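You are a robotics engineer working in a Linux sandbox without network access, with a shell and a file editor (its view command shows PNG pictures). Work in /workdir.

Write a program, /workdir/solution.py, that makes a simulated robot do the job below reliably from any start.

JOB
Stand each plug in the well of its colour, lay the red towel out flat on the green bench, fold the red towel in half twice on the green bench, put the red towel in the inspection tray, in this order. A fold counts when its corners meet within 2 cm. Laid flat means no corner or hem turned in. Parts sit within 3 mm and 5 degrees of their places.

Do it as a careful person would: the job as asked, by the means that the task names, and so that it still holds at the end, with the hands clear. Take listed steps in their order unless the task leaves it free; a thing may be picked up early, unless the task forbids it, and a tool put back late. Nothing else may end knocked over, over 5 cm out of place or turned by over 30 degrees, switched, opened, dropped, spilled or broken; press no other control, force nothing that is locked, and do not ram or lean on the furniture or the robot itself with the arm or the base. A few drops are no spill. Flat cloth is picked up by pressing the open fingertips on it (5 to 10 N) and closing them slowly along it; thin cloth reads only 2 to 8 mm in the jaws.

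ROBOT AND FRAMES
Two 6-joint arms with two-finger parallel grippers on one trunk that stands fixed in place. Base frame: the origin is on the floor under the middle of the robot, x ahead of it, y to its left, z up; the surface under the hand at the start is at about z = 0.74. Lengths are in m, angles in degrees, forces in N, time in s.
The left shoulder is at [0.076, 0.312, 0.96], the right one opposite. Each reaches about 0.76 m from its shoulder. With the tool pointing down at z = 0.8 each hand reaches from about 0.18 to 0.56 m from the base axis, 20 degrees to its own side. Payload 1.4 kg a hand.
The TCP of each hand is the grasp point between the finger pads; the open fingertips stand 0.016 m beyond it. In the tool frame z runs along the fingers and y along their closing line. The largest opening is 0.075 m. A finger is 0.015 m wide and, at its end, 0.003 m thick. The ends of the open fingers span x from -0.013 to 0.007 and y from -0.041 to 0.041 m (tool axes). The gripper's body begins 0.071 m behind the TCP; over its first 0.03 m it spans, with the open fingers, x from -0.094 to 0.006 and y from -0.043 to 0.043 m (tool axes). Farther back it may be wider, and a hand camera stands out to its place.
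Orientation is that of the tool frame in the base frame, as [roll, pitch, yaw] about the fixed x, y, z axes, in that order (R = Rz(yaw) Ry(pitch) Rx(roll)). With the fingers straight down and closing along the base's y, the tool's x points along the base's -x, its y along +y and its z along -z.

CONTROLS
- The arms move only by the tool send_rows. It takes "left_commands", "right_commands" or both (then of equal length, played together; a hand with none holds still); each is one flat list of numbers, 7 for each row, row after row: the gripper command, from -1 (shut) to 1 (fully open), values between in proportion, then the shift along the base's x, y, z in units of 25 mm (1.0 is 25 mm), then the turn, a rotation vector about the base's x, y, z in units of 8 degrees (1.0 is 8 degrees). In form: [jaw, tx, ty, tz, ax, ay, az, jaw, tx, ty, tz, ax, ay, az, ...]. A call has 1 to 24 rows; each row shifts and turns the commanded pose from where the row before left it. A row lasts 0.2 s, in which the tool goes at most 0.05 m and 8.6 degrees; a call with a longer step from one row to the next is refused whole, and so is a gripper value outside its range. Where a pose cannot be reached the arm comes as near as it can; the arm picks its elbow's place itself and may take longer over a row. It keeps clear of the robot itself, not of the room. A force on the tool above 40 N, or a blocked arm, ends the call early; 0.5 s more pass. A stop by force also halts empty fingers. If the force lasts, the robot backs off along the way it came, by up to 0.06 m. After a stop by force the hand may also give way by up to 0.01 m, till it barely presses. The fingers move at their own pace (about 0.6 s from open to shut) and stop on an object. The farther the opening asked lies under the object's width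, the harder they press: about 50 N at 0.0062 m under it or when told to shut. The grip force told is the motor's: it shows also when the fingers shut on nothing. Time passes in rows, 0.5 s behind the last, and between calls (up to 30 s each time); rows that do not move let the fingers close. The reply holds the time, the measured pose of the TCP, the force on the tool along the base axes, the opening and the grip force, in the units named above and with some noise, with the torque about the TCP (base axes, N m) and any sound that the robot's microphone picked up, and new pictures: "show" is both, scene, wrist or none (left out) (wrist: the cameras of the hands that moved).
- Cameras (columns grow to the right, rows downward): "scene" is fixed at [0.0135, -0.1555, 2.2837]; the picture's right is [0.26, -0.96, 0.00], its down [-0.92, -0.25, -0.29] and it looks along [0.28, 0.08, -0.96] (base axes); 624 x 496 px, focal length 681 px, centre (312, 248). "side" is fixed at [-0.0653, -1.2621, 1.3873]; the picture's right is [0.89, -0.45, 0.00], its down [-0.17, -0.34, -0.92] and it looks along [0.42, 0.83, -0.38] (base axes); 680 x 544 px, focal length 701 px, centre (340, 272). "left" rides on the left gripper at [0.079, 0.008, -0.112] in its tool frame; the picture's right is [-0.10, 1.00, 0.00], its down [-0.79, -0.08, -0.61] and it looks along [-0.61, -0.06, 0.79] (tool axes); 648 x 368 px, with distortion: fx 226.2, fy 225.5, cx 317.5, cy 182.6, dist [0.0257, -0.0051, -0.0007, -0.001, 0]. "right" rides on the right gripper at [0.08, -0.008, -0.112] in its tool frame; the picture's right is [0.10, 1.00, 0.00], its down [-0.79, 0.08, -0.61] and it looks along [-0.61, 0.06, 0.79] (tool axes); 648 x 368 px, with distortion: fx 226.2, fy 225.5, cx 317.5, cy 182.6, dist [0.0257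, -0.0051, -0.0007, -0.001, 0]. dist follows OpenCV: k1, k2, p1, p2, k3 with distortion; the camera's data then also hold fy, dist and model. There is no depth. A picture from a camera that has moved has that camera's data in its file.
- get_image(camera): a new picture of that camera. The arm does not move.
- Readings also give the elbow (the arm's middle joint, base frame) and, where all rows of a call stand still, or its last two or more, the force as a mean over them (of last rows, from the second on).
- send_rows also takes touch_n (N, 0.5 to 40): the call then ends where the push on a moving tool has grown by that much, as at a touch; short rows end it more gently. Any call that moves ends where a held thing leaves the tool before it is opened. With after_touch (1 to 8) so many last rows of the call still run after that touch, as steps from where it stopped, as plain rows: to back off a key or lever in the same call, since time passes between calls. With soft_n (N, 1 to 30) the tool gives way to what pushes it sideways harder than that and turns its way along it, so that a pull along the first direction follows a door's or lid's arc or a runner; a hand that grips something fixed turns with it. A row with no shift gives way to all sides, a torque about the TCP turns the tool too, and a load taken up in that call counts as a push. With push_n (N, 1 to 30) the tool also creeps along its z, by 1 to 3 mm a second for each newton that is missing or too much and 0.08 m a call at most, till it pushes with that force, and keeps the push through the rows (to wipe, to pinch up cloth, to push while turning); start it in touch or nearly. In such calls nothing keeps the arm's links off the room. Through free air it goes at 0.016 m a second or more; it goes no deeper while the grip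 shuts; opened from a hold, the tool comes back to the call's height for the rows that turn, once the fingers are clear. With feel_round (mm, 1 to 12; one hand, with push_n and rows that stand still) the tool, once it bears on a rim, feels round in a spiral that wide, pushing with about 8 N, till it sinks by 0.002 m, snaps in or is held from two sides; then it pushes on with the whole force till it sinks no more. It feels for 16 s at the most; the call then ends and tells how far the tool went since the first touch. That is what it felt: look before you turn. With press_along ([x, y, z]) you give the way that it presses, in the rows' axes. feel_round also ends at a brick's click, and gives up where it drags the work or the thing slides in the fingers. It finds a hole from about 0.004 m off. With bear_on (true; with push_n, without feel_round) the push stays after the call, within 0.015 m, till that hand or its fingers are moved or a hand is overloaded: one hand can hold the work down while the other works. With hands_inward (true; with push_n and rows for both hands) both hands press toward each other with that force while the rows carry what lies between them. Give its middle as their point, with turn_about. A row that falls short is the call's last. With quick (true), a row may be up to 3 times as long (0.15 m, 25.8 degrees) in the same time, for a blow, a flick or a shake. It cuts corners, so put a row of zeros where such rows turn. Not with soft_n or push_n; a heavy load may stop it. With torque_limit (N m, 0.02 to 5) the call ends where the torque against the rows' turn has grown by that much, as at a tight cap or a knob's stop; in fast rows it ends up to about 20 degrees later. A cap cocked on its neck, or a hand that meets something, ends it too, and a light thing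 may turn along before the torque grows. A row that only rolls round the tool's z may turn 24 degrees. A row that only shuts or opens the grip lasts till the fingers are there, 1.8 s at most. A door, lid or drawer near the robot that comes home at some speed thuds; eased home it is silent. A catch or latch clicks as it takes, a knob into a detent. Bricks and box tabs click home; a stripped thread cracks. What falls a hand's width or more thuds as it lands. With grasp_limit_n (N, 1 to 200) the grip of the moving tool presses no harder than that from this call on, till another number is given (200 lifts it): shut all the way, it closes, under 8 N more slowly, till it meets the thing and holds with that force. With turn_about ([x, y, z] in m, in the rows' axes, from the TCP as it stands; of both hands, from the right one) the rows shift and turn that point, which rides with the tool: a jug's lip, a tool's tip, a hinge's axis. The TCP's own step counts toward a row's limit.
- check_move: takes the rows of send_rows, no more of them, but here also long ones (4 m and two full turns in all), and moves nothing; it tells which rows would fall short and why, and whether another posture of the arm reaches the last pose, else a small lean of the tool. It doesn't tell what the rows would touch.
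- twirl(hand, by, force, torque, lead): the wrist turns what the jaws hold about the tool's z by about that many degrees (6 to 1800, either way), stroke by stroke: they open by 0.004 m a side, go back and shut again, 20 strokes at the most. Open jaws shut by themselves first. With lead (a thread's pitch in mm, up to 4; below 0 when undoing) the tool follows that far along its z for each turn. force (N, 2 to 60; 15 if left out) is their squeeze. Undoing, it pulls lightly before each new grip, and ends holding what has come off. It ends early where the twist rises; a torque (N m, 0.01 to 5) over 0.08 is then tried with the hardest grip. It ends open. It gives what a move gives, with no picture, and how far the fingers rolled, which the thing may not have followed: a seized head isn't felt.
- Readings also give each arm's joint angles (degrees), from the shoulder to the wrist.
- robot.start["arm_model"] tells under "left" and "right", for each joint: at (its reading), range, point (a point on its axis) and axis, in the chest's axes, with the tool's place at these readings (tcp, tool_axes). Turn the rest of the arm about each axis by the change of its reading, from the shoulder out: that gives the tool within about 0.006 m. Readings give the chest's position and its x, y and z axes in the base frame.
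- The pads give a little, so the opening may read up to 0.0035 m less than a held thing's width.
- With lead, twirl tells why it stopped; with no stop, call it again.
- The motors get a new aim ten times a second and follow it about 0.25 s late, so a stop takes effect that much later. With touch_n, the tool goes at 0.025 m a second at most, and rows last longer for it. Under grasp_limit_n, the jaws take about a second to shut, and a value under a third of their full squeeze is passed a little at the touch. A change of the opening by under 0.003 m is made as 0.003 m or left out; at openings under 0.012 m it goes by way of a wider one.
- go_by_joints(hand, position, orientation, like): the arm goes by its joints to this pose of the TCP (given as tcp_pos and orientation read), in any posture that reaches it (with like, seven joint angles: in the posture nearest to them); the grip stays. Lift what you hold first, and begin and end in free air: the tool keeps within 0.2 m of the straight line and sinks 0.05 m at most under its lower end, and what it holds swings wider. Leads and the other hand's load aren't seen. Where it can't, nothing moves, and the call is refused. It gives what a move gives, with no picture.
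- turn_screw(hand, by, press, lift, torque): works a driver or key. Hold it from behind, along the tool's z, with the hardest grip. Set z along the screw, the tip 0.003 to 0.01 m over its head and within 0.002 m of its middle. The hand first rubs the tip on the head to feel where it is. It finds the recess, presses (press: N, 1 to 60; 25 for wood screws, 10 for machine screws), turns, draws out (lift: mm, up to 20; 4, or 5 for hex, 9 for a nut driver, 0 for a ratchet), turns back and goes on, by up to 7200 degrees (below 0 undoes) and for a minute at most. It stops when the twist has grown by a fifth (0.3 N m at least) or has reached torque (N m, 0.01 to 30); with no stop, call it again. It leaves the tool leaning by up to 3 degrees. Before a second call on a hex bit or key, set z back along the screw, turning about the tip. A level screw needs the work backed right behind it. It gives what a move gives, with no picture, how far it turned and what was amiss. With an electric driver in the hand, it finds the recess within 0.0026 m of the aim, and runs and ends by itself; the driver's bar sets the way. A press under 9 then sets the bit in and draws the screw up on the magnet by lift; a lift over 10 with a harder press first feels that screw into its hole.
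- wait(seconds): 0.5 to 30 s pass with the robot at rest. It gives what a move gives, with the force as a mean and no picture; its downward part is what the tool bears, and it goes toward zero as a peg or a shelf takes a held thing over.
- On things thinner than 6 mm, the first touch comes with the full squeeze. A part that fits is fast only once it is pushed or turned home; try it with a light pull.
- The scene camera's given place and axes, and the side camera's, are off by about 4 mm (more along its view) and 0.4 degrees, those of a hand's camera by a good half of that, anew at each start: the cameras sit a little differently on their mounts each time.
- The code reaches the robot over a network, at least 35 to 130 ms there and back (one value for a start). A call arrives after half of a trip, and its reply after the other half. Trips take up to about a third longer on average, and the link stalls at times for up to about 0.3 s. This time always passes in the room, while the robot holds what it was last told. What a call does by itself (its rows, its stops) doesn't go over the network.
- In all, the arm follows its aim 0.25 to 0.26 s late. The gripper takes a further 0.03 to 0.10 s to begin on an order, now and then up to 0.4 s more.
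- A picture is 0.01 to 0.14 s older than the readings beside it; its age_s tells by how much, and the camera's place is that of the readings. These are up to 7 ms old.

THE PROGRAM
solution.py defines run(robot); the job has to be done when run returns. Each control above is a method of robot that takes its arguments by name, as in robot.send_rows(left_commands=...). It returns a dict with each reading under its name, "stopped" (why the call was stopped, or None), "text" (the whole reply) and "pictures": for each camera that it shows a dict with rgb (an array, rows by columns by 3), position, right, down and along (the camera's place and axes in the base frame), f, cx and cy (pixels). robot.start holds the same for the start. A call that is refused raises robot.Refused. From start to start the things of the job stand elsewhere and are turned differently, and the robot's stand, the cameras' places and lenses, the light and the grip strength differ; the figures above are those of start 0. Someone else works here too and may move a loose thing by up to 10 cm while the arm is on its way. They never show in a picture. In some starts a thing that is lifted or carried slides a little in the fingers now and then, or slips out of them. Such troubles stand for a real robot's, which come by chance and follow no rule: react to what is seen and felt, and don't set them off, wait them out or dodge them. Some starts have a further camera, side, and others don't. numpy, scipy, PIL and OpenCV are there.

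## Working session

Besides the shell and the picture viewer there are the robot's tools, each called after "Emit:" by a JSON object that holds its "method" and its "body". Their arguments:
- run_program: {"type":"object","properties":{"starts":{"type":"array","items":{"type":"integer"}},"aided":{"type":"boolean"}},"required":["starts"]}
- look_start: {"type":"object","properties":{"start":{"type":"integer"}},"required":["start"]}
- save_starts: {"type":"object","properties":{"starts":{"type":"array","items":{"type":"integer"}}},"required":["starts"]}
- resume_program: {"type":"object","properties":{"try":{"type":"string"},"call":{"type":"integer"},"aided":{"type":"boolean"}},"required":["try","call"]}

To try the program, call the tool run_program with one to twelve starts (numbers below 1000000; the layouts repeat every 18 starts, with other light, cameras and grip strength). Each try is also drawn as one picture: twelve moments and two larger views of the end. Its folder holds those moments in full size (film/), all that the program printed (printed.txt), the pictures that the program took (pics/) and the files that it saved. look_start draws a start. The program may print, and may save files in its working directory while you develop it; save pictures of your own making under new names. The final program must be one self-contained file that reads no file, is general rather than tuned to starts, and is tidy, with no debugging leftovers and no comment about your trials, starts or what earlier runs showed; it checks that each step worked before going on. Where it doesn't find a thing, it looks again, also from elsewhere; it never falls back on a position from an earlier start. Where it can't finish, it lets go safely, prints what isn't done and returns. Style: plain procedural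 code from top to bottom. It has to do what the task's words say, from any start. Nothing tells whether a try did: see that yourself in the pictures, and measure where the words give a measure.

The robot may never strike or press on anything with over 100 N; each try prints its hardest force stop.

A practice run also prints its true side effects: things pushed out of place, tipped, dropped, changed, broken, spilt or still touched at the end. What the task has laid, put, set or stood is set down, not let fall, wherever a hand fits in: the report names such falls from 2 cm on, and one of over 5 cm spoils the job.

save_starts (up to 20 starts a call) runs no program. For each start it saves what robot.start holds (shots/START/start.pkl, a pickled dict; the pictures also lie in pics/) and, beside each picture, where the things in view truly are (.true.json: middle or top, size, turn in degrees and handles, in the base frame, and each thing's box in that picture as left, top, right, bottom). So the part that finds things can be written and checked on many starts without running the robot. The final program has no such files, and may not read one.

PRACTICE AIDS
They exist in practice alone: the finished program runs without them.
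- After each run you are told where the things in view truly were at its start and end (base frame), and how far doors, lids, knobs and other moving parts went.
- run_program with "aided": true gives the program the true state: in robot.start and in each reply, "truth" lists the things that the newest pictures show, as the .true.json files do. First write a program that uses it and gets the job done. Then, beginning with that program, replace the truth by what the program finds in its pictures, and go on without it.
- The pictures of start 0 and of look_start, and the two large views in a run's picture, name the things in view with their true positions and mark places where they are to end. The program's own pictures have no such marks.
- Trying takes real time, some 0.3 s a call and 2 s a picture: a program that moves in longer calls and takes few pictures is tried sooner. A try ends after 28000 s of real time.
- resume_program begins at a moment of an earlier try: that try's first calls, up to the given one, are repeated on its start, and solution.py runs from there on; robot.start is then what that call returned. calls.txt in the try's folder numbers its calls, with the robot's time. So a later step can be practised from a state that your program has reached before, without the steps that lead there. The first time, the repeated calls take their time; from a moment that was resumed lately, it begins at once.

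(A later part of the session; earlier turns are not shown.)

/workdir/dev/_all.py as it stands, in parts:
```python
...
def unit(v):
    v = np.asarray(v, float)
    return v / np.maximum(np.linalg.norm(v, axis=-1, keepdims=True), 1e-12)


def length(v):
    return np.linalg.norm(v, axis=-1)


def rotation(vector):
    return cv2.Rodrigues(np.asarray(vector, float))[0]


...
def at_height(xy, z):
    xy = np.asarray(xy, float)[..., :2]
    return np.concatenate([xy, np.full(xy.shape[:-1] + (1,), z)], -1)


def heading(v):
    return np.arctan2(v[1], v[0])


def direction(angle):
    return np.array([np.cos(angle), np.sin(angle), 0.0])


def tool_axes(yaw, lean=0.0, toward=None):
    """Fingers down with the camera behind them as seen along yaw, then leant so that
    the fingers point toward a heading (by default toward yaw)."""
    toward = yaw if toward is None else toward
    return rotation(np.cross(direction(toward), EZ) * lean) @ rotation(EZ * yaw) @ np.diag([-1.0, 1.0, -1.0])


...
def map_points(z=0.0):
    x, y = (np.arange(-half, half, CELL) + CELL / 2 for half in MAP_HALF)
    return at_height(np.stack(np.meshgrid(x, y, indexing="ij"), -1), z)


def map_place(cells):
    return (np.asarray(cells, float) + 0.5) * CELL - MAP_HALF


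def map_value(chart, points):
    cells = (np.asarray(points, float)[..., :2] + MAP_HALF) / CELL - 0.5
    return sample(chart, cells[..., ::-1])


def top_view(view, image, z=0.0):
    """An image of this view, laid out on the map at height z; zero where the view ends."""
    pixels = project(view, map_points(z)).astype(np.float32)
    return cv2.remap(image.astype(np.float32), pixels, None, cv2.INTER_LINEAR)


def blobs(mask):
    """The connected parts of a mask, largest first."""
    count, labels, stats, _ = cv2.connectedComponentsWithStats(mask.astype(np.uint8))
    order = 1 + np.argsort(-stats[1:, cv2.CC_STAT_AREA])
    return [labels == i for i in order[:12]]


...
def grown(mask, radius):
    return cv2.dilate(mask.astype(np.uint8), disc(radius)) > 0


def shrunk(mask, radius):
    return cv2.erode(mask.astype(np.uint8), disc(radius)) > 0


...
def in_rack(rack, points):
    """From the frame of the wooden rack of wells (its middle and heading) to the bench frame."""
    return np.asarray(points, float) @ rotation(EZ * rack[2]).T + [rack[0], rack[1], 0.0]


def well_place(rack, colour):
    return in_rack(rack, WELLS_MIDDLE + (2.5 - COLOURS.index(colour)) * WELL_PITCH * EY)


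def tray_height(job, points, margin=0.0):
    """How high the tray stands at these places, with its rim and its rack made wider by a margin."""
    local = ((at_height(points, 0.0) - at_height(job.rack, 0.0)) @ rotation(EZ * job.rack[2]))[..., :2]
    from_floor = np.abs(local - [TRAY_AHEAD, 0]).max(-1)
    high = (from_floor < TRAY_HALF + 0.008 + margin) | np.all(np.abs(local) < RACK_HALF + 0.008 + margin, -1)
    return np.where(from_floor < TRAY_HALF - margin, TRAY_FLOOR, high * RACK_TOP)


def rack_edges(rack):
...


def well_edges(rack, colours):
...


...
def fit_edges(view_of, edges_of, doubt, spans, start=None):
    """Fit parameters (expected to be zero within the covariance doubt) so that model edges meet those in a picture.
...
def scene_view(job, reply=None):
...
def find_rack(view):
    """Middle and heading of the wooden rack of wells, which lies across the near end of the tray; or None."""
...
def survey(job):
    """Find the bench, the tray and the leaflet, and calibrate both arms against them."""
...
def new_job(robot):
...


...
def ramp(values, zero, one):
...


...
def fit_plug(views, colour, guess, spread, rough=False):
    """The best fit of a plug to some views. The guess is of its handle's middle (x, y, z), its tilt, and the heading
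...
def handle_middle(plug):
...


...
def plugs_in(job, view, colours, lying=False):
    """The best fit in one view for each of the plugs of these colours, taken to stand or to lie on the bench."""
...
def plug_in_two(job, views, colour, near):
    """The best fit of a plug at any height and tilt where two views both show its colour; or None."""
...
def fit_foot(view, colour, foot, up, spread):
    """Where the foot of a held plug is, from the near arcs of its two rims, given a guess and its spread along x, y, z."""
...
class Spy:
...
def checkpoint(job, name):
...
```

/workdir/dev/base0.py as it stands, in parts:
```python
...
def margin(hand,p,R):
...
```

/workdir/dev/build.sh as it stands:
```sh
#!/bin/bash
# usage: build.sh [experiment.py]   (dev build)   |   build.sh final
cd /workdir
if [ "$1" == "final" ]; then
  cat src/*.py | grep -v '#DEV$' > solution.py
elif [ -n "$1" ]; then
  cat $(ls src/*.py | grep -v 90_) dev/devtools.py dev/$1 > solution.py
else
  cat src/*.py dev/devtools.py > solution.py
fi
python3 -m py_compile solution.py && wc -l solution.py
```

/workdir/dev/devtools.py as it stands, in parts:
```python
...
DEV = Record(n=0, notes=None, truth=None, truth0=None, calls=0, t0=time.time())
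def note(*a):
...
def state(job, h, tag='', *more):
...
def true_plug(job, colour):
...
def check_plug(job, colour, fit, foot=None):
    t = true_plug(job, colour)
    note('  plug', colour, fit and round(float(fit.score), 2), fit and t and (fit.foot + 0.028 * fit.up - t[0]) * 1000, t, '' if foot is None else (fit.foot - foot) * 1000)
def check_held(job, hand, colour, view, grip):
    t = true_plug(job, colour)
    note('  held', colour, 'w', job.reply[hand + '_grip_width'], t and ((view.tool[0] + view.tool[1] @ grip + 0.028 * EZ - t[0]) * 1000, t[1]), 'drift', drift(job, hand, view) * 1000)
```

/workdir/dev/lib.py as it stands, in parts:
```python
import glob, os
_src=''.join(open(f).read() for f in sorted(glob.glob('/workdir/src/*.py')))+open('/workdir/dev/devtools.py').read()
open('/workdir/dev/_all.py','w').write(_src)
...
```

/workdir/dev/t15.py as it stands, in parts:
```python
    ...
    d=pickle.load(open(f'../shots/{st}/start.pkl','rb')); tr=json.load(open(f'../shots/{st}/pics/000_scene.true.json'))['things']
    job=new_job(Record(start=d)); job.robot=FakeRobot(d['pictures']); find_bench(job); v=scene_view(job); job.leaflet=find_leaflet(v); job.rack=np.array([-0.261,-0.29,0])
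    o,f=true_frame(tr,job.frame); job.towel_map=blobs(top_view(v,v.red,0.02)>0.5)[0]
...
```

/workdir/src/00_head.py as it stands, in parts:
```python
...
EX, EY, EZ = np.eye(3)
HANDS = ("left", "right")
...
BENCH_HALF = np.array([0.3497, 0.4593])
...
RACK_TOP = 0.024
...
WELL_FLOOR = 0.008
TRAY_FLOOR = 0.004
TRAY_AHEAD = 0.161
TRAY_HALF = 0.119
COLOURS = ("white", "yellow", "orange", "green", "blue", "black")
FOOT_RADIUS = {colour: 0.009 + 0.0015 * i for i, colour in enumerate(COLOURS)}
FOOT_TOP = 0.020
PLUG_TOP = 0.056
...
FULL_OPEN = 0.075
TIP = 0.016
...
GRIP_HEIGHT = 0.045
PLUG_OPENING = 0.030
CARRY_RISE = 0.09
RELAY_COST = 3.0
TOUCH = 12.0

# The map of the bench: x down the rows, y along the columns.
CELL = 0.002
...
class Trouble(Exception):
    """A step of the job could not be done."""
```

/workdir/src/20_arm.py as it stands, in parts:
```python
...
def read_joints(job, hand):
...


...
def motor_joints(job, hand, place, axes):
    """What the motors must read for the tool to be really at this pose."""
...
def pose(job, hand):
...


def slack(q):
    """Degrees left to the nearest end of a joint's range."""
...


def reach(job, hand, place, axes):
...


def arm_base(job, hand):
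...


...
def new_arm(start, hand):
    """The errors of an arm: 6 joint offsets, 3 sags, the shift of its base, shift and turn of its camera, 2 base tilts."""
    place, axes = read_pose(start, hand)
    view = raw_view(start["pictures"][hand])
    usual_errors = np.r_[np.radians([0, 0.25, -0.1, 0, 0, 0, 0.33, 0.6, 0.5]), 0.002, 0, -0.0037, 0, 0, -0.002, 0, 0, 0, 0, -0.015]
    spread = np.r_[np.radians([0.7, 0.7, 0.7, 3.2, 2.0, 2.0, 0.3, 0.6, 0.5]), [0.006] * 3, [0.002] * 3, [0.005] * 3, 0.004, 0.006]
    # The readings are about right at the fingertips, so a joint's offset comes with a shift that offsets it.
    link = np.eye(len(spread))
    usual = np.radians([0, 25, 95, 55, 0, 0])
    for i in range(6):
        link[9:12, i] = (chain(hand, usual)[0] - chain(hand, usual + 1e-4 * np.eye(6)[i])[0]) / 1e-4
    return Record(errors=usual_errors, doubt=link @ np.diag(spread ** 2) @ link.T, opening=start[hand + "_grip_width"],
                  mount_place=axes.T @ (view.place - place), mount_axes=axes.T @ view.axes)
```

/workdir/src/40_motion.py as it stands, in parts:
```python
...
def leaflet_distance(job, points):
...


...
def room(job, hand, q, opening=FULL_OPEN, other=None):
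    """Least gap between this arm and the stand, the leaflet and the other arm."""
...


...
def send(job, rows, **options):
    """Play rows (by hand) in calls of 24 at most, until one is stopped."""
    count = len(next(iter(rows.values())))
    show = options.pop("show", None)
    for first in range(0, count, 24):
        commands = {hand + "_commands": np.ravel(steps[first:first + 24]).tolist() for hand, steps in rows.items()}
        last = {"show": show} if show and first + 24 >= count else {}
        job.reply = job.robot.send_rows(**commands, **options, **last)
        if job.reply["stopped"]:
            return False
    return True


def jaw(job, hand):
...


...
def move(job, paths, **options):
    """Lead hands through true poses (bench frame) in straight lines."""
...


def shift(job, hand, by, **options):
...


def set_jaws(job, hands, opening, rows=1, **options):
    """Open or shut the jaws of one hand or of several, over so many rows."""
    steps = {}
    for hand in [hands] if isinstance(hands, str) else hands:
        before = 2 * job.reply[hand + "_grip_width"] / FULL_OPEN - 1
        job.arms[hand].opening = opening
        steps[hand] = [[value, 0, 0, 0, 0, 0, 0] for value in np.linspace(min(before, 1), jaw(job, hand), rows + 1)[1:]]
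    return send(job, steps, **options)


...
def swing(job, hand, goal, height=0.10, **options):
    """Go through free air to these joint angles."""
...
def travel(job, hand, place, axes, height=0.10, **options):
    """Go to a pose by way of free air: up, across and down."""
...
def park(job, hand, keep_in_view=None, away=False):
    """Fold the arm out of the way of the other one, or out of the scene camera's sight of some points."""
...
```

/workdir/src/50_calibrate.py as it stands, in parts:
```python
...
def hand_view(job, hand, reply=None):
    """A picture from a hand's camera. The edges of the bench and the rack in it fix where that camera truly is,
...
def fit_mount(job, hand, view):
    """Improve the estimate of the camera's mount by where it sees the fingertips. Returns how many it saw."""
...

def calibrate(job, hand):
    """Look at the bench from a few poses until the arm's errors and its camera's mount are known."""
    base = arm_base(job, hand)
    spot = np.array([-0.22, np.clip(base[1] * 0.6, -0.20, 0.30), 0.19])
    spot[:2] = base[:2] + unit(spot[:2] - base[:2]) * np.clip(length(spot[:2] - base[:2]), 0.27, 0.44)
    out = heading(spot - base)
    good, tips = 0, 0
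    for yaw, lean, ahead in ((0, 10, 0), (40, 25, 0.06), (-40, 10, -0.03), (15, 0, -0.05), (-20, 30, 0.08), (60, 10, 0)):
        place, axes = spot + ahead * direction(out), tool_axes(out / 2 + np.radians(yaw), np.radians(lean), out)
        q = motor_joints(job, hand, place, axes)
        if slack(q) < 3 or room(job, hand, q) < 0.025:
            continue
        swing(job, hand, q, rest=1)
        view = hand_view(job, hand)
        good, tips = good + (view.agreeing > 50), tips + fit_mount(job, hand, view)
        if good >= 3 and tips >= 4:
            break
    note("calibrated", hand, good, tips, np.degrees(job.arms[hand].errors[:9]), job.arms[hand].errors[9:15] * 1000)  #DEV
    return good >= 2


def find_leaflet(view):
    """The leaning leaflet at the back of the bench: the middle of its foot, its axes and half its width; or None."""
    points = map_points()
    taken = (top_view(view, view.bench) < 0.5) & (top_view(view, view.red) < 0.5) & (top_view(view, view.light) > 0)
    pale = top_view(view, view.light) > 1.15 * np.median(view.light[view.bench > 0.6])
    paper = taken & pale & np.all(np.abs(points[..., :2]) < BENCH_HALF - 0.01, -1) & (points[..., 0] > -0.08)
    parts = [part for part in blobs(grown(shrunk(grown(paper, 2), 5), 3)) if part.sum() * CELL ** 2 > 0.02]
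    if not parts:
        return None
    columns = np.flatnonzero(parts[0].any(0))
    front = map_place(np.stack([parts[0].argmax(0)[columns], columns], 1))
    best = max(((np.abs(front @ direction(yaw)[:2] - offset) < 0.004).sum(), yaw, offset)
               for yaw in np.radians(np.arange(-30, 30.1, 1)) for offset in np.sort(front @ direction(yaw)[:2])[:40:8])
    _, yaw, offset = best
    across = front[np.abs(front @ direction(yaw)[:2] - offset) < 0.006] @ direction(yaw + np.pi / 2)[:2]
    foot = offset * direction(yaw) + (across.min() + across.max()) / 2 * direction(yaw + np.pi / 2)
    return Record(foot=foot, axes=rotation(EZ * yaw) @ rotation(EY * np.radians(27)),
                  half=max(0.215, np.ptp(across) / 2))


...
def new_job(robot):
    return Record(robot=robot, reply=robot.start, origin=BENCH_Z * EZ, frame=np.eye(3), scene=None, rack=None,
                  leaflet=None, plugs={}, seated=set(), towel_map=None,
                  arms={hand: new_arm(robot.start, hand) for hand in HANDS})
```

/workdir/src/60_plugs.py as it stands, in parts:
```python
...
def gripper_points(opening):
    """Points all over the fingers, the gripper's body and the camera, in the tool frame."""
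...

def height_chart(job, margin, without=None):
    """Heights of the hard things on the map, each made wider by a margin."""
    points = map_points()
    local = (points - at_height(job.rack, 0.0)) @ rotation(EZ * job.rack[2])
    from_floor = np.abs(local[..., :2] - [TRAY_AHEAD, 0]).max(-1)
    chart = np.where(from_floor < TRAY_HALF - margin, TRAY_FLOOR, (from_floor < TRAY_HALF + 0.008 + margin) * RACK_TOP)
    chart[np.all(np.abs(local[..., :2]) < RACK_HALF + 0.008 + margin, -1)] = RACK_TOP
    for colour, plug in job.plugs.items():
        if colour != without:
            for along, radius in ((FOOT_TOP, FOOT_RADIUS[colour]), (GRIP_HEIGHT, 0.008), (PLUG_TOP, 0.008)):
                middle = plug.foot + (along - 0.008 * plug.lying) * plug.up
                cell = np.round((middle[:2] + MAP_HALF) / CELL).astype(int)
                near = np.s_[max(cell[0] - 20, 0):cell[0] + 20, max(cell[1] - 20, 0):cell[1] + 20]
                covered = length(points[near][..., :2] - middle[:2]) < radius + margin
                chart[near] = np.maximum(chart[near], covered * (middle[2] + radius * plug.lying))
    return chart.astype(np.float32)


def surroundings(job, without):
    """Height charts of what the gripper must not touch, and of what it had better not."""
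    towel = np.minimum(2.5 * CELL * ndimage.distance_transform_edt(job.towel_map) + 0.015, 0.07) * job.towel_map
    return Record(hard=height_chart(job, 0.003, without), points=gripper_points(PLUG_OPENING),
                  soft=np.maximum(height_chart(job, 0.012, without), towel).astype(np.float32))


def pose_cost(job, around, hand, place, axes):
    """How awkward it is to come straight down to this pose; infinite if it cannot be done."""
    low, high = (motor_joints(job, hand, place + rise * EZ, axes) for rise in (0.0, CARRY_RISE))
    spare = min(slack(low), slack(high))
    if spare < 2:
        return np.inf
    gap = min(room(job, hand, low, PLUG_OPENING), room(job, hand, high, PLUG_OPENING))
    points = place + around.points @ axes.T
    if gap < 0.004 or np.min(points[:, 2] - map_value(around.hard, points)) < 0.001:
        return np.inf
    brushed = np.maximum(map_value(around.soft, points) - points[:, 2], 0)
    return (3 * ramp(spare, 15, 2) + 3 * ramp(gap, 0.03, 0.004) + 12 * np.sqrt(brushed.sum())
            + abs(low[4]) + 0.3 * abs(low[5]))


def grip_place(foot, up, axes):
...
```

View /workdir/dev/a.png

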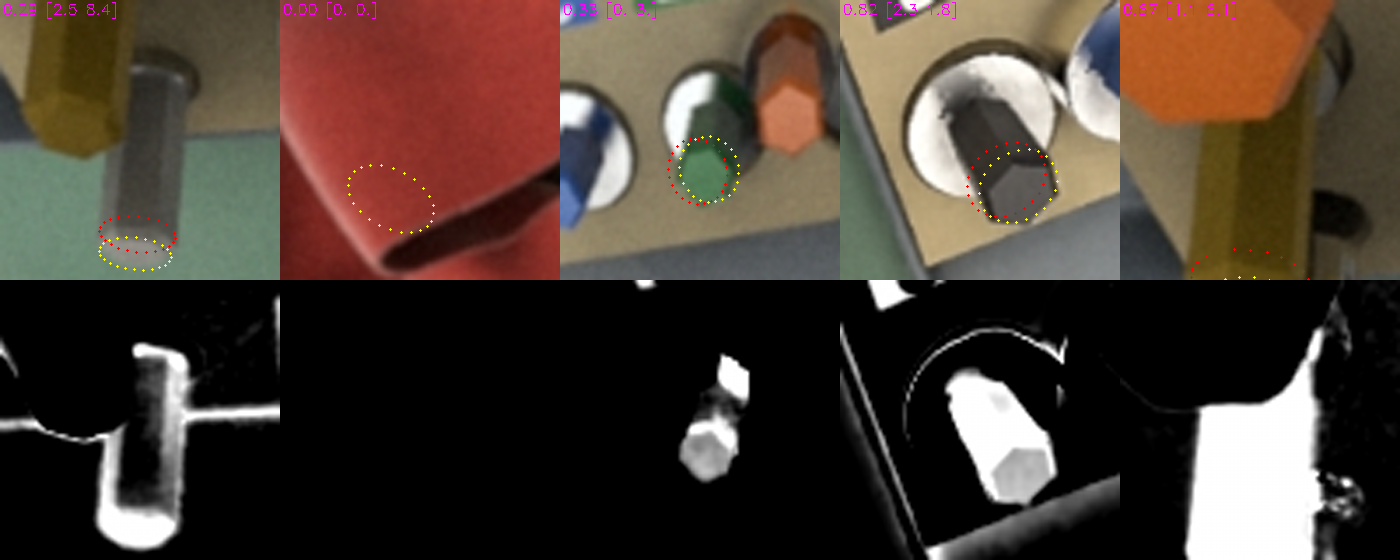

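```bash
cd /workdir; python3 - <<'E'
p='src/60_plugs.py'; s=open(p).read()
a=s.index('def height_chart')
new='''def height_chart(job, margin, without=None):
    """Heights of the hard things on the map, each made wider by a margin."""
    points = map_points()
    chart = tray_height(job, points, margin)
    for colour, plug in job.plugs.items():
        if colour != without:
            for along, radius in ((0.005, FOOT_RADIUS[colour]), (FOOT_TOP, FOOT_RADIUS[colour]), (0.04, 0.008), (PLUG_TOP, 0.008)):
                middle = plug.foot + along * plug.up
                covered = length(points[..., :2] - middle[:2]) < radius + margin
                chart = np.maximum(chart, covered * (middle[2] + radius * length(plug.up[:2])))
    return chart.astype(np.float32)


def surroundings(job, without=None):
    """Height charts of what the gripper must not touch, and of what it had better not."""
    towel = np.minimum(2.5 * CELL * ndimage.distance_transform_edt(job.towel_map) + 0.015, 0.07) * job.towel_map
    return Record(hard=height_chart(job, 0.003, without), points=gripper_points(PLUG_OPENING),
                  soft=np.maximum(height_chart(job, 0.012, without), towel).astype(np.float32))


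def pose_cost(job, around, hand, place, axes):
    """How awkward it is to come straight down to this pose; infinite if it cannot be done."""
    low, high = (motor_joints(job, hand, place + rise * EZ, axes) for rise in (0.0, CARRY_RISE))
    spare = min(slack(low), slack(high))
    if spare < 2:
        return np.inf
    gap = min(room(job, hand, low, PLUG_OPENING), room(job, hand, high, PLUG_OPENING))
    points = place + around.points @ axes.T
    if gap < 0.004 or np.min(points[:, 2] - map_value(around.hard, points)) < 0.001:
        return np.inf
    brushed = np.maximum(map_value(around.soft, points) - points[:, 2], 0)
    return (3 * ramp(spare, 15, 2) + 3 * ramp(gap, 0.03, 0.004) + 12 * np.sqrt(brushed.sum())
            + abs(low[4]) + 0.3 * abs(low[5]))


def grip_place(colour, foot, up, axes):
    """Where the TCP goes to hold a plug by its handle: a little way onto the pads, with the fingertips off the ground."""
    place = foot + GRIP_HEIGHT * up - 0.002 * unit(np.cross(axes[:, 1], up)) * np.sign(axes[:, 2] @ up - 1e-6)
    lowest = min(place[2] + axes[2] @ [x, 0, TIP] for x in (-0.010, 0.006))
    return place + max(foot[2] - FOOT_RADIUS[colour] * length(up[:2]) + 0.003 - lowest, 0) * EZ


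def ways_to_hold(job, around, colour, foot, up, choices, yaws=range(0, 360, 15)):
    """For each choice of hand and of lean from the plug's axis, the best way to hold a plug in this pose."""
    tilt, holds = rotation(unit(np.cross(EZ, up)) * np.arccos(up[2])), {}
    for (hand, lean), yaw in itertools.product(choices, yaws):
        axes = tilt @ tool_axes(heading(up) + np.radians(yaw), np.radians(lean))
        if abs(axes[2, 1]) < 0.2 and axes[2, 2] < 0:
            cost = pose_cost(job, around, hand, grip_place(colour, foot, up, axes), axes) + (np.arccos(-axes[2, 2]) / 0.5) ** 2
            if cost < (holds[hand, lean].cost if (hand, lean) in holds else np.inf):
                holds[hand, lean] = Record(cost=cost, hand=hand, axes=axes, foot=foot, up=up)
    return holds


def free_spots(job, around):
    """Places on the bench with room for a plug and the fingers, those near the wells first."""
    points = map_points()
    taken = (around.soft > 0) | np.any(np.abs(points[..., :2]) > BENCH_HALF - 0.02, -1) | (leaflet_distance(job, points) < 0.05)
    spots = points[::20, ::20][ndimage.distance_transform_edt(~taken)[::20, ::20] * CELL > 0.035]
    return spots[np.argsort(length(spots[:, :2] - job.rack[:2] - [0.10, 0.15]))]


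def ways_to_seat(job, around, colour):
    seats = ways_to_hold(job, around, colour, well_place(job.rack, colour) + WELL_FLOOR * EZ, EZ, HOLDS)
    for (_, lean), seat in seats.items():
        seat.cost += (max(lean, 0) / 17) ** 3
    return seats


def plan_plug(job, colour):
    """How to take this plug and where to put it: in its well if one hold will do for both, else on the bench
    where another hold can take it on. None if there is no way."""
    around, plug = surroundings(job, colour), job.plugs[colour]
    takes, seats = ways_to_hold(job, around, colour, plug.foot, plug.up, HOLDS), ways_to_seat(job, around, colour)
    cheapest = lambda holds: sorted(holds, key=lambda way: holds[way].cost)[:4]
    plans = [Record(cost=takes[way].cost + seats[way].cost + 5 * (plug.up[2] < 1), take=takes[way], put=seats[way], last=True)
             for way in takes if way in seats]
    if takes and seats and all(plan.cost > RELAY_COST + takes[cheapest(takes)[0]].cost + 1 for plan in plans):
        for spot in free_spots(job, around)[:80:2]:
            there = ways_to_hold(job, around, colour, spot, EZ, {*cheapest(takes), *cheapest(seats)}, range(0, 360, 30))
            onward = min([there[way].cost + seats[way].cost for way in cheapest(seats) if way in there] + [np.inf])
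            plans += [Record(cost=takes[way].cost + there[way].cost + onward + RELAY_COST, take=takes[way],
                             put=there[way], last=False) for way in cheapest(takes) if way in there and onward < np.inf]
    if seats and not plans and plug.up[2] < 0.7:
        plans = plans_to_turn(job, around, colour)
    return min(plans, key=lambda plan: plan.cost, default=None)


def plans_to_turn(job, around, colour):
    """Ways to lay a fallen plug down elsewhere, so that it can be stood up from there."""
    plug, plans = job.plugs[colour], []
    takes = ways_to_hold(job, around, colour, plug.foot, plug.up, itertools.product(HANDS, (90, 75, 60, 110, -90, -70, -50, -110)))
    for spot, turn in itertools.product(free_spots(job, around)[:80:4], np.arange(8) * np.pi / 4):
        up = direction(turn)
        foot = spot + FOOT_RADIUS[colour] * EZ - 0.025 * up
        there = ways_to_hold(job, around, colour, foot, up, [*takes, *itertools.product(HANDS, (54, 60))], (0, 180))
        onward = min([there[way].cost for way in there if way[1] in (54, 60)] + [np.inf])
        plans += [Record(cost=takes[way].cost + there[way].cost + onward, take=takes[way], put=there[way], last=False)
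                  for way in takes if way in there and onward < np.inf]
    return plans
'''
s=s[:a]+new
open(p,'w').write(s)

p='src/00_head.py'; s=open(p).read()
s=s.replace("RELAY_COST = 3.0\n","RELAY_COST = 3.0\nHOLDS = list(itertools.product(HANDS, (0, 12, 24, 36, 46, 54, 60, -15, -30, -42, -48)))\n")
s+='''

class Slipped(Exception):
    """A hand has lost what it held."""
'''
open(p,'w').write(s)

p='src/40_motion.py'; s=open(p).read()
s=s.replace('''        job.reply = job.robot.send_rows(**commands, **options, **last)
''','''        job.reply = job.robot.send_rows(**commands, **options, **last)
        for hand in HANDS:
            if job.reply[hand + "_grip_width"] < job.arms[hand].least_width:
                job.arms[hand].least_width = -1.0
                raise Slipped(hand)
''')
s=s.replace('''        job.arms[hand].opening = opening
        steps''','''        job.arms[hand].opening, job.arms[hand].least_width = opening, -1.0
        steps''')
open(p,'w').write(s)
p='src/20_arm.py'; s=open(p).read()
s=s.replace('''opening=start[hand + "_grip_width"],
                  mount_place''','''opening=start[hand + "_grip_width"],
                  least_width=-1.0, mount_place''')
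open(p,'w').write(s)

p='src/50_calibrate.py'; s=open(p).read()
a=s.index('def calibrate'); b=s.index('def find_leaflet')
s=s[:a]+'''def calibrate(job, hand):
    """Look at the bench from poses all over the arm's range, to learn its errors and its camera's mount."""
    base, good = arm_base(job, hand), 0
    for x, y, turn in ((-0.22, 0.15, 0), (-0.25, 0.36, 40), (-0.10, 0.36, -30), (-0.12, 0.0, 35), (-0.25, -0.10, -40),
                       (-0.22, -0.32, 10), (-0.10, -0.32, -35), (-0.30, 0.10, 70)):
        out, distance = heading([x, y] - base[:2]), length([x, y] - base[:2])
        place = at_height(base + direction(out) * np.clip(distance, 0.27, 0.52), 0.17)
        axes = tool_axes(out / 2 + np.radians(turn), np.radians(np.interp(distance, [0.3, 0.52], [5, 35])), out)
        q = motor_joints(job, hand, place, axes)
        if distance < 0.75 and slack(q) > 3 and room(job, hand, q) > 0.025:
            swing(job, hand, q, rest=1)
            view = hand_view(job, hand)
            fit_mount(job, hand, view)
            good += view.agreeing > 50
    note("calibrated", hand, good, np.degrees(job.arms[hand].errors[:9]), job.arms[hand].errors[9:15] * 1000)  #DEV
    return good >= 2


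'''+s[b:]
open(p,'w').write(s)
E
cat > src/62_plug_moves.py <<'E'


# ---------------------------------------------------------------- finding the plugs

def loose_colours(job):
    return [colour for colour in COLOURS if colour not in job.seated]


def lost_colours(job):
    return [colour for colour in COLOURS if colour not in job.plugs]


def look_at_bench(job):
    """A picture from above with both arms out of the way; it renews what is known of the rack and the towel."""
    points = map_points()[::20, ::20].reshape(-1, 3)
    for hand in HANDS:
        park(job, hand, points[np.all(np.abs(points[:, :2]) < BENCH_HALF, 1)])
    view = scene_view(job)
    rack = find_rack(view)
    if rack is not None and max(length(well_place(rack, c) - well_place(job.rack, c)) for c in COLOURS) > 0.003:
        job.rack = rack
        for colour in job.seated:
            job.plugs[colour].foot = well_place(rack, colour) + WELL_FLOOR * EZ
    red = blobs(grown(shrunk(top_view(view, view.red, 0.015) > 0.5, 2), 2))
    job.towel_map = red[0] if red else np.zeros(map_points().shape[:2], bool)
    return view


def viewpoints(job, target):
    """Poses from which a hand's camera sees a place from above, each from another side than those before."""
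    options, sights = [], []
    for hand, turn, lean, back in itertools.product(HANDS, range(-135, 136, 45), (10, 30, 50), (0.14, 0.22)):
        out = heading(target - arm_base(job, hand))
        for toward in (out, out + np.radians(turn)):
            axes = tool_axes(out + np.radians(turn), np.radians(lean), toward)
            place = at_height(target, 0.04) - back * axes[:, 2]
            q = motor_joints(job, hand, place, axes)
            if slack(q) > 4 and room(job, hand, q) > 0.02:
                sight = unit(target - place - axes @ job.arms[hand].mount_place)
                options.append(Record(hand=hand, place=place, axes=axes, q=q, sight=sight, cost=3 * back + 1.5 * sight[2]))
    while options:
        apart = lambda option: min([length(option.sight - sight) for sight in sights] + [0.7])
        best = min(options, key=lambda option: option.cost - 3 * apart(option)
                   + 0.1 * np.abs(option.q - read_joints(job, option.hand)).max())
        sights.append(best.sight)
        options = [option for option in options if apart(option) > 0.25]
        yield best


def note_plug(job, colour, fit):
    """Keep where a plug was found, and whether that is in its well."""
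    if fit.up[2] > np.cos(np.radians(14)):
        fit.foot, fit.up = handle_middle(fit) - GRIP_HEIGHT * EZ, EZ
        floors = np.array([0, TRAY_FLOOR, WELL_FLOOR, RACK_TOP])[[0, 0, 2, 3]]
        ground = tray_height(job, fit.foot)
        fit.foot[2] = min([ground] + [WELL_FLOOR] * (ground == RACK_TOP), key=lambda floor: abs(floor - fit.foot[2]))
        if length(fit.foot - well_place(job.rack, colour) - WELL_FLOOR * EZ) < 0.005:
            job.seated.add(colour)
    job.plugs[colour] = fit


def inspect(job, target, count=3):
    """Look at a place from several sides for the plugs that are lost."""
    views = []
    for point in itertools.islice(viewpoints(job, target), count):
        if not lost_colours(job):
            break
        travel(job, point.hand, point.place, point.axes, rest=1)
        views.append(hand_view(job, point.hand))
        for colour in lost_colours(job):
            fits = filter(None, (plug_in_two(job, (earlier, views[-1]), colour, target) for earlier in views[:-1]))
            fit = max(fits, key=lambda fit: fit.score, default=None)
            check_plug(job, colour, fit)  #DEV
            if fit and fit.score > 0.52 and all(length(handle_middle(fit) - handle_middle(other)) > 0.012
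                                                for other in job.plugs.values()):
                note_plug(job, colour, fit)


def search_plugs(job, everywhere):
    """Look for the lost plugs where the scene camera shows their colours and round the towel; then, if so told, all over."""
    view = look_at_bench(job)
    leads = [fit.foot for lying in (False, True) for fit in plugs_in(job, view, lost_colours(job), lying).values()]
    if job.towel_map.any():
        leads.append(at_height(map_place(np.argwhere(job.towel_map).mean(0)), 0.0))
    if everywhere:
        leads += [at_height(job.rack, 0.0)] + [np.array([x, y, 0.0]) for x in (-0.25, 0.0) for y in (0.32, 0.0, -0.32)]
    for i, lead in enumerate(leads):
        if all(length(lead - earlier) > 0.05 for earlier in leads[:i]):
            inspect(job, lead)


# ---------------------------------------------------------------- standing the plugs in their wells

def drift(job, hand, view):
    """How far the tool, as its camera finds it, is from where the arm's model has it."""
    return view.tool[0] - pose(job, hand)[0]


def settle(job, hand, place, axes):
    """Take out the last millimetres that friction leaves."""
    for _ in range(3):
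        if length(pose(job, hand)[0] - place) < 0.0008:
            break
        move(job, {hand: [(place, axes)]}, rest=1)


def refit_plug(view, colour, plug):
    """Where a view shows a plug that is about where it was, or None. A flat sight says little about the distance."""
    middle = handle_middle(plug)
    fit = fit_plug([view], colour, [*middle, np.arccos(plug.up[2]), heading(plug.up)], [0.016, 0.016, 0, 0, 0.3 * (plug.up[2] < 1)])
    sight = unit(middle - view.place)
    away = unit(at_height(sight, 0.0))
    fit.foot = fit.foot - away * ((handle_middle(fit) - middle) @ away) * ramp(-sight[2], 0.6, 0.1)
    return fit if fit.score > 0.4 and length(handle_middle(fit) - middle) < 0.012 else None


def take_plug(job, colour, hold):
    """Look at the plug closely, grip its handle and lift it. Returns its foot in the tool frame, or None."""
    hand, plug = hold.hand, job.plugs.pop(colour)
    job.arms[hand].opening = PLUG_OPENING
    travel(job, hand, grip_place(colour, plug.foot, plug.up, hold.axes) + 0.06 * EZ, hold.axes, rest=1)
    view = hand_view(job, hand)
    fit = refit_plug(view, colour, plug)
    check_plug(job, colour, fit)  #DEV
    if fit is None:
        return None
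    foot, axes = fit.foot - drift(job, hand, view), rotation(EZ * (heading(fit.up) - heading(plug.up)) * (plug.up[2] < 1)) @ hold.axes
    place = grip_place(colour, foot, fit.up, axes)
    move(job, {hand: [(place + 0.032 * EZ, axes)]}, speed=0.08, rest=1)
    settle(job, hand, place + 0.032 * EZ, axes)
    if move(job, {hand: [(place, axes)]}, speed=0.04, rest=1, touch_n=TOUCH):
        settle(job, hand, place, axes)
    if pose(job, hand)[0][2] - place[2] < 0.008:
        set_jaws(job, hand, 0.0, rows=2)
    place, held = pose(job, hand)
    state(job, hand, "gripped")  #DEV
    if not 0.009 < job.reply[hand + "_grip_width"] < 0.019:
        set_jaws(job, hand, PLUG_OPENING)
        shift(job, hand, 0.07 * EZ)
        return None
    job.arms[hand].least_width = 0.007
    shift(job, hand, CARRY_RISE * EZ, speed=0.10)
    return held.T @ (foot - place) * [1, 0, 1]


def carry_plug(job, hold, grip, foot):
    """Bring the held plug over a place, at the height that clears the other things."""
    travel(job, hold.hand, at_height(foot, CARRY_RISE) - hold.axes @ grip, hold.axes, height=0.08, rest=1)


def release_plug(job, hand):
    set_jaws(job, hand, PLUG_OPENING, rows=2)
    shift(job, hand, 0.06 * EZ, speed=0.08, rest=1)


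def set_plug_down(job, colour, hold, grip):
    carry_plug(job, hold, grip, hold.foot)
    place = hold.foot - hold.axes @ grip
    move(job, {hold.hand: [(place + 0.02 * EZ, hold.axes)]}, speed=0.08, rest=1)
    move(job, {hold.hand: [(place - 0.008 * EZ, hold.axes)]}, speed=0.025, rest=1, touch_n=TOUCH)
    state(job, hold.hand, "set down", pose(job, hold.hand)[0] - place)  #DEV
    release_plug(job, hold.hand)
    job.plugs[colour] = Record(foot=hold.foot, up=hold.up)


def well_in_view(job, view, colour):
    """The middle of a well's floor as this view shows it; None if the rack isn't where it was."""
    edges = lambda change: [rack_edges(job.rack + change), well_edges(job.rack + change, loose_colours(job))]
    change, _, agreeing = fit_edges(lambda _: view, edges, np.diag([0.002, 0.002, 0.012]) ** 2, (5, 3, 2))
    note("  rack", agreeing, change * 1000)  #DEV
    return well_place(job.rack + change, colour) + WELL_FLOOR * EZ if agreeing >= 18 else None


def insert_plug(job, colour, hold, grip):
    """Lower the held plug into its well and let go; if it won't go in, keep it and return False."""
    hand, axes, well, depth = hold.hand, hold.axes, hold.foot, RACK_TOP - WELL_FLOOR
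    carry_plug(job, hold, grip, well)
    if well_in_view(job, hand_view(job, hand), colour) is None:
        return False
    for attempt in range(4):
        above = well - axes @ grip + (depth + 0.011) * EZ
        move(job, {hand: [(above, axes)]}, speed=0.08, rest=1)
        settle(job, hand, above, axes)
        view = hand_view(job, hand)
        seen = well_in_view(job, view, colour)
        well = well if seen is None else seen
        tcp, held = view.tool
        fit = fit_foot(view, colour, tcp + held @ grip, EZ, np.array([0.0025, 0.001, 0.001 if attempt else 0.002]))
        check_held(job, hand, colour, view, grip, fit)  #DEV
        grip = held.T @ (fit.foot - tcp) if fit.score > 0.8 else grip
        place = well - held @ grip - drift(job, hand, view)
        settle(job, hand, at_height(place, above[2]), axes)
        move(job, {hand: [(place - 0.002 * EZ, axes)]}, speed=0.025, rest=1, touch_n=TOUCH)
        left = pose(job, hand)[0][2] - place[2]
        state(job, hand, "down", (pose(job, hand)[0] - place) * 1000)  #DEV
        if left > depth / 2 and attempt > 0:
            send(job, {hand: [[jaw(job, hand), 0, 0, 0, 0, 0, 0]] * 3}, push_n=8, feel_round=5, press_along=[0, 0, -1])
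            state(job, hand, "felt", (pose(job, hand)[0] - place) * 1000, job.reply["text"][-200:])  #DEV
        if pose(job, hand)[0][2] - place[2] < depth / 2:
            release_plug(job, hand)
            return True
        grip = grip - held.T @ EZ * np.clip(left - depth, -0.002, 0.008)
        shift(job, hand, 0.025 * EZ, speed=0.05)
    return False


def shows_seated(job, view, colour):
    well = well_place(job.rack, colour) + WELL_FLOOR * EZ
    fit = fit_plug([view], colour, [*well + GRIP_HEIGHT * EZ, 0, 0], [0.008, 0.008, 0, 0, 0])
    check_plug(job, colour, fit, well)  #DEV
    return fit.score > 0.33 and length(fit.foot - well) < 0.006


def move_plug(job, colour, plan):
    """Carry out a plan, and look for the plug again if it isn't where it should be."""
    where, grip = plan.take.foot, None
    try:
        grip = take_plug(job, colour, plan.take)
        if grip is not None and not plan.last:
            set_plug_down(job, colour, plan.put, grip)
        elif grip is not None and insert_plug(job, colour, plan.put, grip):
            where = plan.put.foot
            if shows_seated(job, hand_view(job, plan.put.hand), colour):
                note_plug(job, colour, Record(foot=where, up=EZ))
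        elif grip is not None:
            set_plug_down(job, colour, plan.take, grip)
            look_at_bench(job)
    except Slipped:
        note("SLIPPED", colour)  #DEV
        where = at_height(pose(job, plan.take.hand)[0], 0.0)
        set_jaws(job, plan.take.hand, PLUG_OPENING)
    if colour not in job.plugs:
        inspect(job, where)


def push_tray_out(job):
    """Slide the tray a little away from the robot, with open fingers against the inside of its far rim."""
    start, end = (in_rack(job.rack, [TRAY_AHEAD + TRAY_HALF + ahead, 0, 0.026]) for ahead in (-0.035, 0.018))
    axes = tool_axes(job.rack[2], np.radians(35))
    hand = max(HANDS, key=lambda hand: reach(job, hand, end, axes))
    job.arms[hand].opening = FULL_OPEN
    travel(job, hand, start, axes, rest=1)
    move(job, {hand: [(end, axes)]}, speed=0.03, rest=1)
    move(job, {hand: [(start, axes)]})
    look_at_bench(job)


def seat_plugs(job):
    view = look_at_bench(job)
    if not all(ways_to_seat(job, surroundings(job), colour) for colour in COLOURS):
        push_tray_out(job)
        view = look_at_bench(job)
    for colour, fit in plugs_in(job, view, lost_colours(job)).items():
        if fit.score > 0.6:
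            note_plug(job, colour, fit)
    if lost_colours(job):
        search_plugs(job, everywhere=False)
    stuck = 0
    for _ in range(24):
        plans = {colour: plan_plug(job, colour) for colour in loose_colours(job) if colour in job.plugs}
        plans = {colour: plan for colour, plan in plans.items() if plan is not None}
        if plans:
            colour = min(plans, key=lambda colour: plans[colour].take.cost + 2 * job.tries[colour])
            plan = plans[colour]  #DEV
            note("PLAN", colour, plan.take.hand, plan.cost, plan.take.foot, plan.take.up, plan.put.foot, np.degrees(np.arcsin(-plan.take.axes[2, 0])))  #DEV
            job.tries[colour] += plans[colour].last
            move_plug(job, colour, plans[colour])
        elif not loose_colours(job) or stuck == 1:
            break
        else:
            stuck += 1
            search_plugs(job, everywhere=True)
    if loose_colours(job):
        raise Trouble("not in their wells: the %s plugs" % ", ".join(loose_colours(job)))
E
python3 - <<'E'
p='/workdir/src/62_plug_moves.py'; s=open(p).read()
s=s.replace("        floors = np.array([0, TRAY_FLOOR, WELL_FLOOR, RACK_TOP])[[0, 0, 2, 3]]\n","").replace("ground = tray_height(job, fit.foot)","ground = float(tray_height(job, fit.foot))")
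open(p,'w').write(s)
p='/workdir/src/50_calibrate.py'; s=open(p).read()
s=s.replace("seated=set(), towel_map=None,","seated=set(), tries=dict.fromkeys(COLOURS, 0), towel_map=None,")
open(p,'w').write(s)
p='/workdir/dev/devtools.py'; s=open(p).read()
a=s.index('def check_held')
s=s[:a]+'''def check_held(job, hand, colour, view, grip, fit):
    t = true_plug(job, colour)
    note('  held', colour, 'w', job.reply[hand + '_grip_width'], round(float(fit.score), 2), t and ((view.tool[0] + view.tool[1] @ grip + 0.028 * EZ - t[0]) * 1000, (fit.foot + 0.028 * EZ - t[0]) * 1000, t[1]), 'drift', drift(job, hand, view) * 1000)
'''
s=s.replace("* 1000, t, '' if foot","* 1000, t, fit and np.degrees(np.arccos(fit.up[2])), '' if foot")
open(p,'w').write(s)
p='/workdir/dev/t15.py'; s=open(p).read()
s=s.replace("job.leaflet=find_leaflet(v); job.rack=np.array([-0.261,-0.29,0])","job.leaflet=find_leaflet(v) if st!=15 else None; job.rack=np.array([-0.261+0.03*(st==15),-0.29,0])")
open(p,'w').write(s)
E
cd dev; python3 t15.py | cut -c1-200
```

```text
0 whi 3 l0/0>l-60/0@-0.29,0.00 | yel 8 l0/46>l-60/46@-0.25,-0.08 | ora 5 l0/24>l-60/24@-0.25,-0.08 | gre 3 l-45/0>l-60/0@-0.29,0.00 | blu 3 l-15/0>l-60/0@-0.29,0.00 | bla 3 l15/0>l-60/0@-0.29,0.00 10
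1 whi 4 l-60/0>l-60/0@-0.21,0.00 | yel 6 l0/36>l-60/36@-0.25,-0.08 | ora 3 l-15/0>l-60/0@-0.21,0.00 | gre 3 l-15/12>l-60/12@-0.21,-0.08 | blu 9 l0/46>l-30/46@-0.17,-0.08 | bla 3 l15/0>l-60/0@-0.21,0.0
2 whi 8 l-45/36>l-60/36@-0.25,0.00 | yel 1 r-45/-15>r-15/-15 | ora 3 l-15/12>l-60/12@-0.25,0.00 | gre 3 l-15/12>l-60/12@-0.25,0.00 | blu 6 l0/36>l-60/36@-0.25,0.00 | bla 3 l-15/12>l-60/12@-0.25,0.00 9
3 whi 3 l0/12>l-60/12@-0.25,-0.08 | yel 3 l-15/12>l-60/12@-0.25,-0.08 | ora 6 l0/36>l-60/36@-0.25,-0.08 | gre 5 l0/24>l-60/24@-0.25,-0.08 | blu 4 l45/0>l0/0@-0.25,-0.04 | bla 3 l15/0>l0/0@-0.25,-0.04 
4 whi 5 l-30/24>l-60/24@-0.29,0.20 | yel 3 l45/0>l-60/0@-0.29,0.20 | ora 10 l-15/54>l-60/54@-0.25,-0.08 | gre 6 l-30/36>l-60/36@-0.25,-0.04 | blu 10 l-15/54>l-60/54@-0.25,-0.08 | bla 1 r60/12>r-45/12 
5 whi 3 l-15/0>l-60/0@-0.29,0.20 | yel 4 l-15/12>l-60/12@-0.29,0.08 | ora 3 l-15/12>l-60/12@-0.29,0.08 | gre 3 l-60/0>l-60/0@-0.29,0.20 | blu 3 l-15/0>l-60/0@-0.29,0.20 | bla 2 r165/-15>r-120/-15 8
6 whi 6 l0/36>l-60/36@-0.17,-0.08 | yel 4 l0/0>l0/0@-0.21,0.00 | ora 4 l-15/0>l0/0@-0.21,0.00 | gre 4 l-15/12>l-60/12@-0.17,-0.04 | blu 4 l0/12>l-60/12@-0.17,-0.04 | bla 3 l-15/0>l0/0@-0.21,0.00 10
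7 whi 11 l15/54>l-30/54@-0.21,0.00 | yel 1 l15/12>l-60/12 | ora 4 l105/-15>l60/-15 | gre 3 l30/0>l-30/0@-0.25,-0.08 | blu 5 l15/24>l-30/24@-0.25,-0.08 | bla 3 l0/0>l-30/0@-0.25,-0.08 7
8 whi 3 l0/0>l-60/0@-0.29,0.08 | yel 6 l0/24>l-60/24@-0.25,-0.08 | ora 5 l0/24>l-60/24@-0.25,-0.08 | gre 8 l0/46>l-60/46@-0.25,-0.08 | blu 5 l-30/24>l-60/24@-0.25,-0.08 | bla 3 l0/0>l-60/0@-0.29,0.08 
9 whi 4 l0/24>l-60/24 | yel 4 l-15/12>l-60/12@-0.29,-0.08 | ora 3 l-15/0>l-60/0@-0.29,-0.04 | gre 3 l-15/0>l-60/0@-0.29,-0.04 | blu 5 l-15/24>l-60/24@-0.29,-0.08 | bla 3 l30/0>l-60/0@-0.29,-0.04 9
10 whi 4 l-105/-15>l60/-15 | yel 3 l15/0>l-60/0@-0.25,-0.04 | ora 4 l75/0>l-60/0@-0.25,-0.04 | gre 6 l15/36>l-60/36@-0.25,-0.08 | blu 3 l15/0>l-60/0@-0.25,-0.04 | bla 3 l15/0>l-60/0@-0.25,-0.04 9
11 whi 3 l0/12>l-60/12@-0.25,-0.08 | yel 6 l0/36>l-60/36@-0.25,-0.08 | ora 3 l0/12>l-60/12@-0.25,-0.08 | gre 1 r165/0>r-15/0 | blu 3 l15/12>l-60/12@-0.25,-0.08 | bla 3 l-15/12>l-60/12@-0.25,-0.08 9
12 whi 3 l0/0>l-120/0@-0.25,0.04 | yel 3 l0/12>l-60/12@-0.25,0.00 | ora 3 l0/0>l-120/0@-0.25,0.04 | gre 3 l-15/0>l-120/0@-0.25,0.04 | blu 8 l0/36>l-60/36@-0.25,-0.08 | bla 16 l30/12>l-60/12@-0.25,0.00
13 whi 8 l0/46>l-60/46@-0.25,-0.08 | yel 3 l-15/0>l-60/0@-0.29,-0.04 | ora 3 l0/0>l-60/0@-0.29,-0.04 | gre 3 l0/0>l-60/0@-0.29,-0.04 | blu 3 l-60/0>l-60/0@-0.29,-0.04 | bla 3 l0/0>l-60/0@-0.29,-0.04 1
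14 whi 3 l135/-15>l-120/-15 | yel 0 l15/0>l-60/0 | ora 13 l15/60>l60/60@-0.25,0.40 | gre 1 l30/12>l-60/12 | blu 2 l105/-15>l45/-15 | bla 4 l75/0>l-30/0@-0.25,-0.08 6
15 whi 4 r-75/-15>r-30/-15 | yel 12 r45/60>r30/60@-0.01,0.04 | ora 3 r-165/-15>r-45/-15 | gre 5 r60/24>r30/24@-0.05,0.08 | blu 1 r45/12>r-75/12 | bla 6 r60/24>r-75/24 7
16 whi 3 l-15/0>l-60/0@-0.29,0.08 | yel 6 l0/36>l-60/36@-0.25,-0.08 | ora 3 l-30/0>l-60/0@-0.29,0.08 | gre 3 l-60/0>l-60/0@-0.29,0.08 | blu 6 l-15/36>l-60/36@-0.25,-0.08 | bla 4 l-30/12>l-60/12@-0.29,
17 whi 5 l0/24>l-60/24@-0.29,-0.04 | yel 5 l-15/24>l-60/24@-0.29,-0.04 | ora 6 l-15/36>l-60/36@-0.29,-0.04 | gre 5 l-15/24>l-60/24@-0.29,-0.04 | blu 8 l-15/46>l-60/46@-0.29,-0.04 | bla 3 r165/-15>r-10
```

```bash
cd /workdir; python3 - <<'E'
p='/workdir/src/62_plug_moves.py'; s=open(p).read()
a=s.index('def seat_plugs')
s=s[:a]+'''def next_plug(job):
    """The colour of the plug that is easiest to take and a plan for it, or None."""
    def effort(colour):
        plug = job.plugs[colour]
        takes = ways_to_hold(job, surroundings(job, colour), colour, plug.foot, plug.up, HOLDS, range(0, 360, 45))
        return min([take.cost for take in takes.values()] + [30]) + 2 * job.tries[colour]

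    for colour in sorted((colour for colour in loose_colours(job) if colour in job.plugs), key=effort):
        plan = plan_plug(job, colour)
        if plan is not None:
            note("PLAN", colour, plan.take.hand, plan.cost, plan.take.foot, plan.take.up, plan.put.foot, np.degrees(np.arcsin(-plan.take.axes[2, 0])))  #DEV
            return colour, plan
    return None


def seat_plugs(job):
    view = look_at_bench(job)
    if not all(ways_to_seat(job, surroundings(job), colour) for colour in COLOURS):
        push_tray_out(job)
        view = look_at_bench(job)
    for colour, fit in plugs_in(job, view, lost_colours(job)).items():
        if fit.score > 0.6:
            note_plug(job, colour, fit)
    if lost_colours(job):
        search_plugs(job, everywhere=False)
    stuck = 0
    for _ in range(24):
        choice = next_plug(job)
        if choice is not None:
            move_plug(job, *choice)
        elif not loose_colours(job) or stuck == 1:
            break
        else:
            stuck += 1
            search_plugs(job, everywhere=True)
    if loose_colours(job):
        raise Trouble("not in their wells: the %s plugs" % ", ".join(loose_colours(job)))
'''
s=s.replace('''    where, grip = plan.take.foot, None
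    try:
        grip = take_plug(job, colour, plan.take)
''','''    where = plan.take.foot
    try:
        grip = take_plug(job, colour, plan.take)
        job.tries[colour] += grip is None or plan.last
''')
open(p,'w').write(s)
E
cat > dev/exp_p2.py <<'E'
def topple(job):
    view=look_at_bench(job)
    for c,fit in plugs_in(job,view,COLOURS).items():
        if fit.score>0.6: note_plug(job,c,fit)
    rng=np.random.default_rng(int(os.getcwd().split('start')[-1]))
    for c in rng.permutation(list(job.plugs))[:4]:
        c=str(c); around=surroundings(job,c)
        takes=ways_to_hold(job,around,c,job.plugs[c].foot,EZ,[(h,l) for h in HANDS for l in (36,46)])
        if not takes: continue
        t=min(takes.values(),key=lambda t:t.cost)
        try:
            if take_plug(job,c,t) is None: continue
            for k in range(50):
                R=tool_axes(rng.uniform(-2,2),np.radians(-20)); P=at_height(t.foot,0.075)+np.r_[rng.uniform(-0.15,0.02,2),0]
                if reach(job,t.hand,P,R)>3 and P[0]>-0.26: break
            travel(job,t.hand,P,R,height=0.08,rest=1)
        except Slipped: pass
        set_jaws(job,t.hand,0.05,rows=3)
    job.plugs={}
def run(robot):
    job=new_job(Spy(robot))
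    survey(job)
    for h in HANDS:
        calibrate(job,h)
    checkpoint(job,'cal')
    try:
        if int(os.getcwd().split('start')[-1])>=18: topple(job)
        seat_plugs(job)
    except Trouble as e:
        print('TROUBLE',e)
    look_at_bench(job)
    checkpoint(job,'plugs')
E
dev/build.sh exp_p2.py
```

```text
1541 solution.py
```

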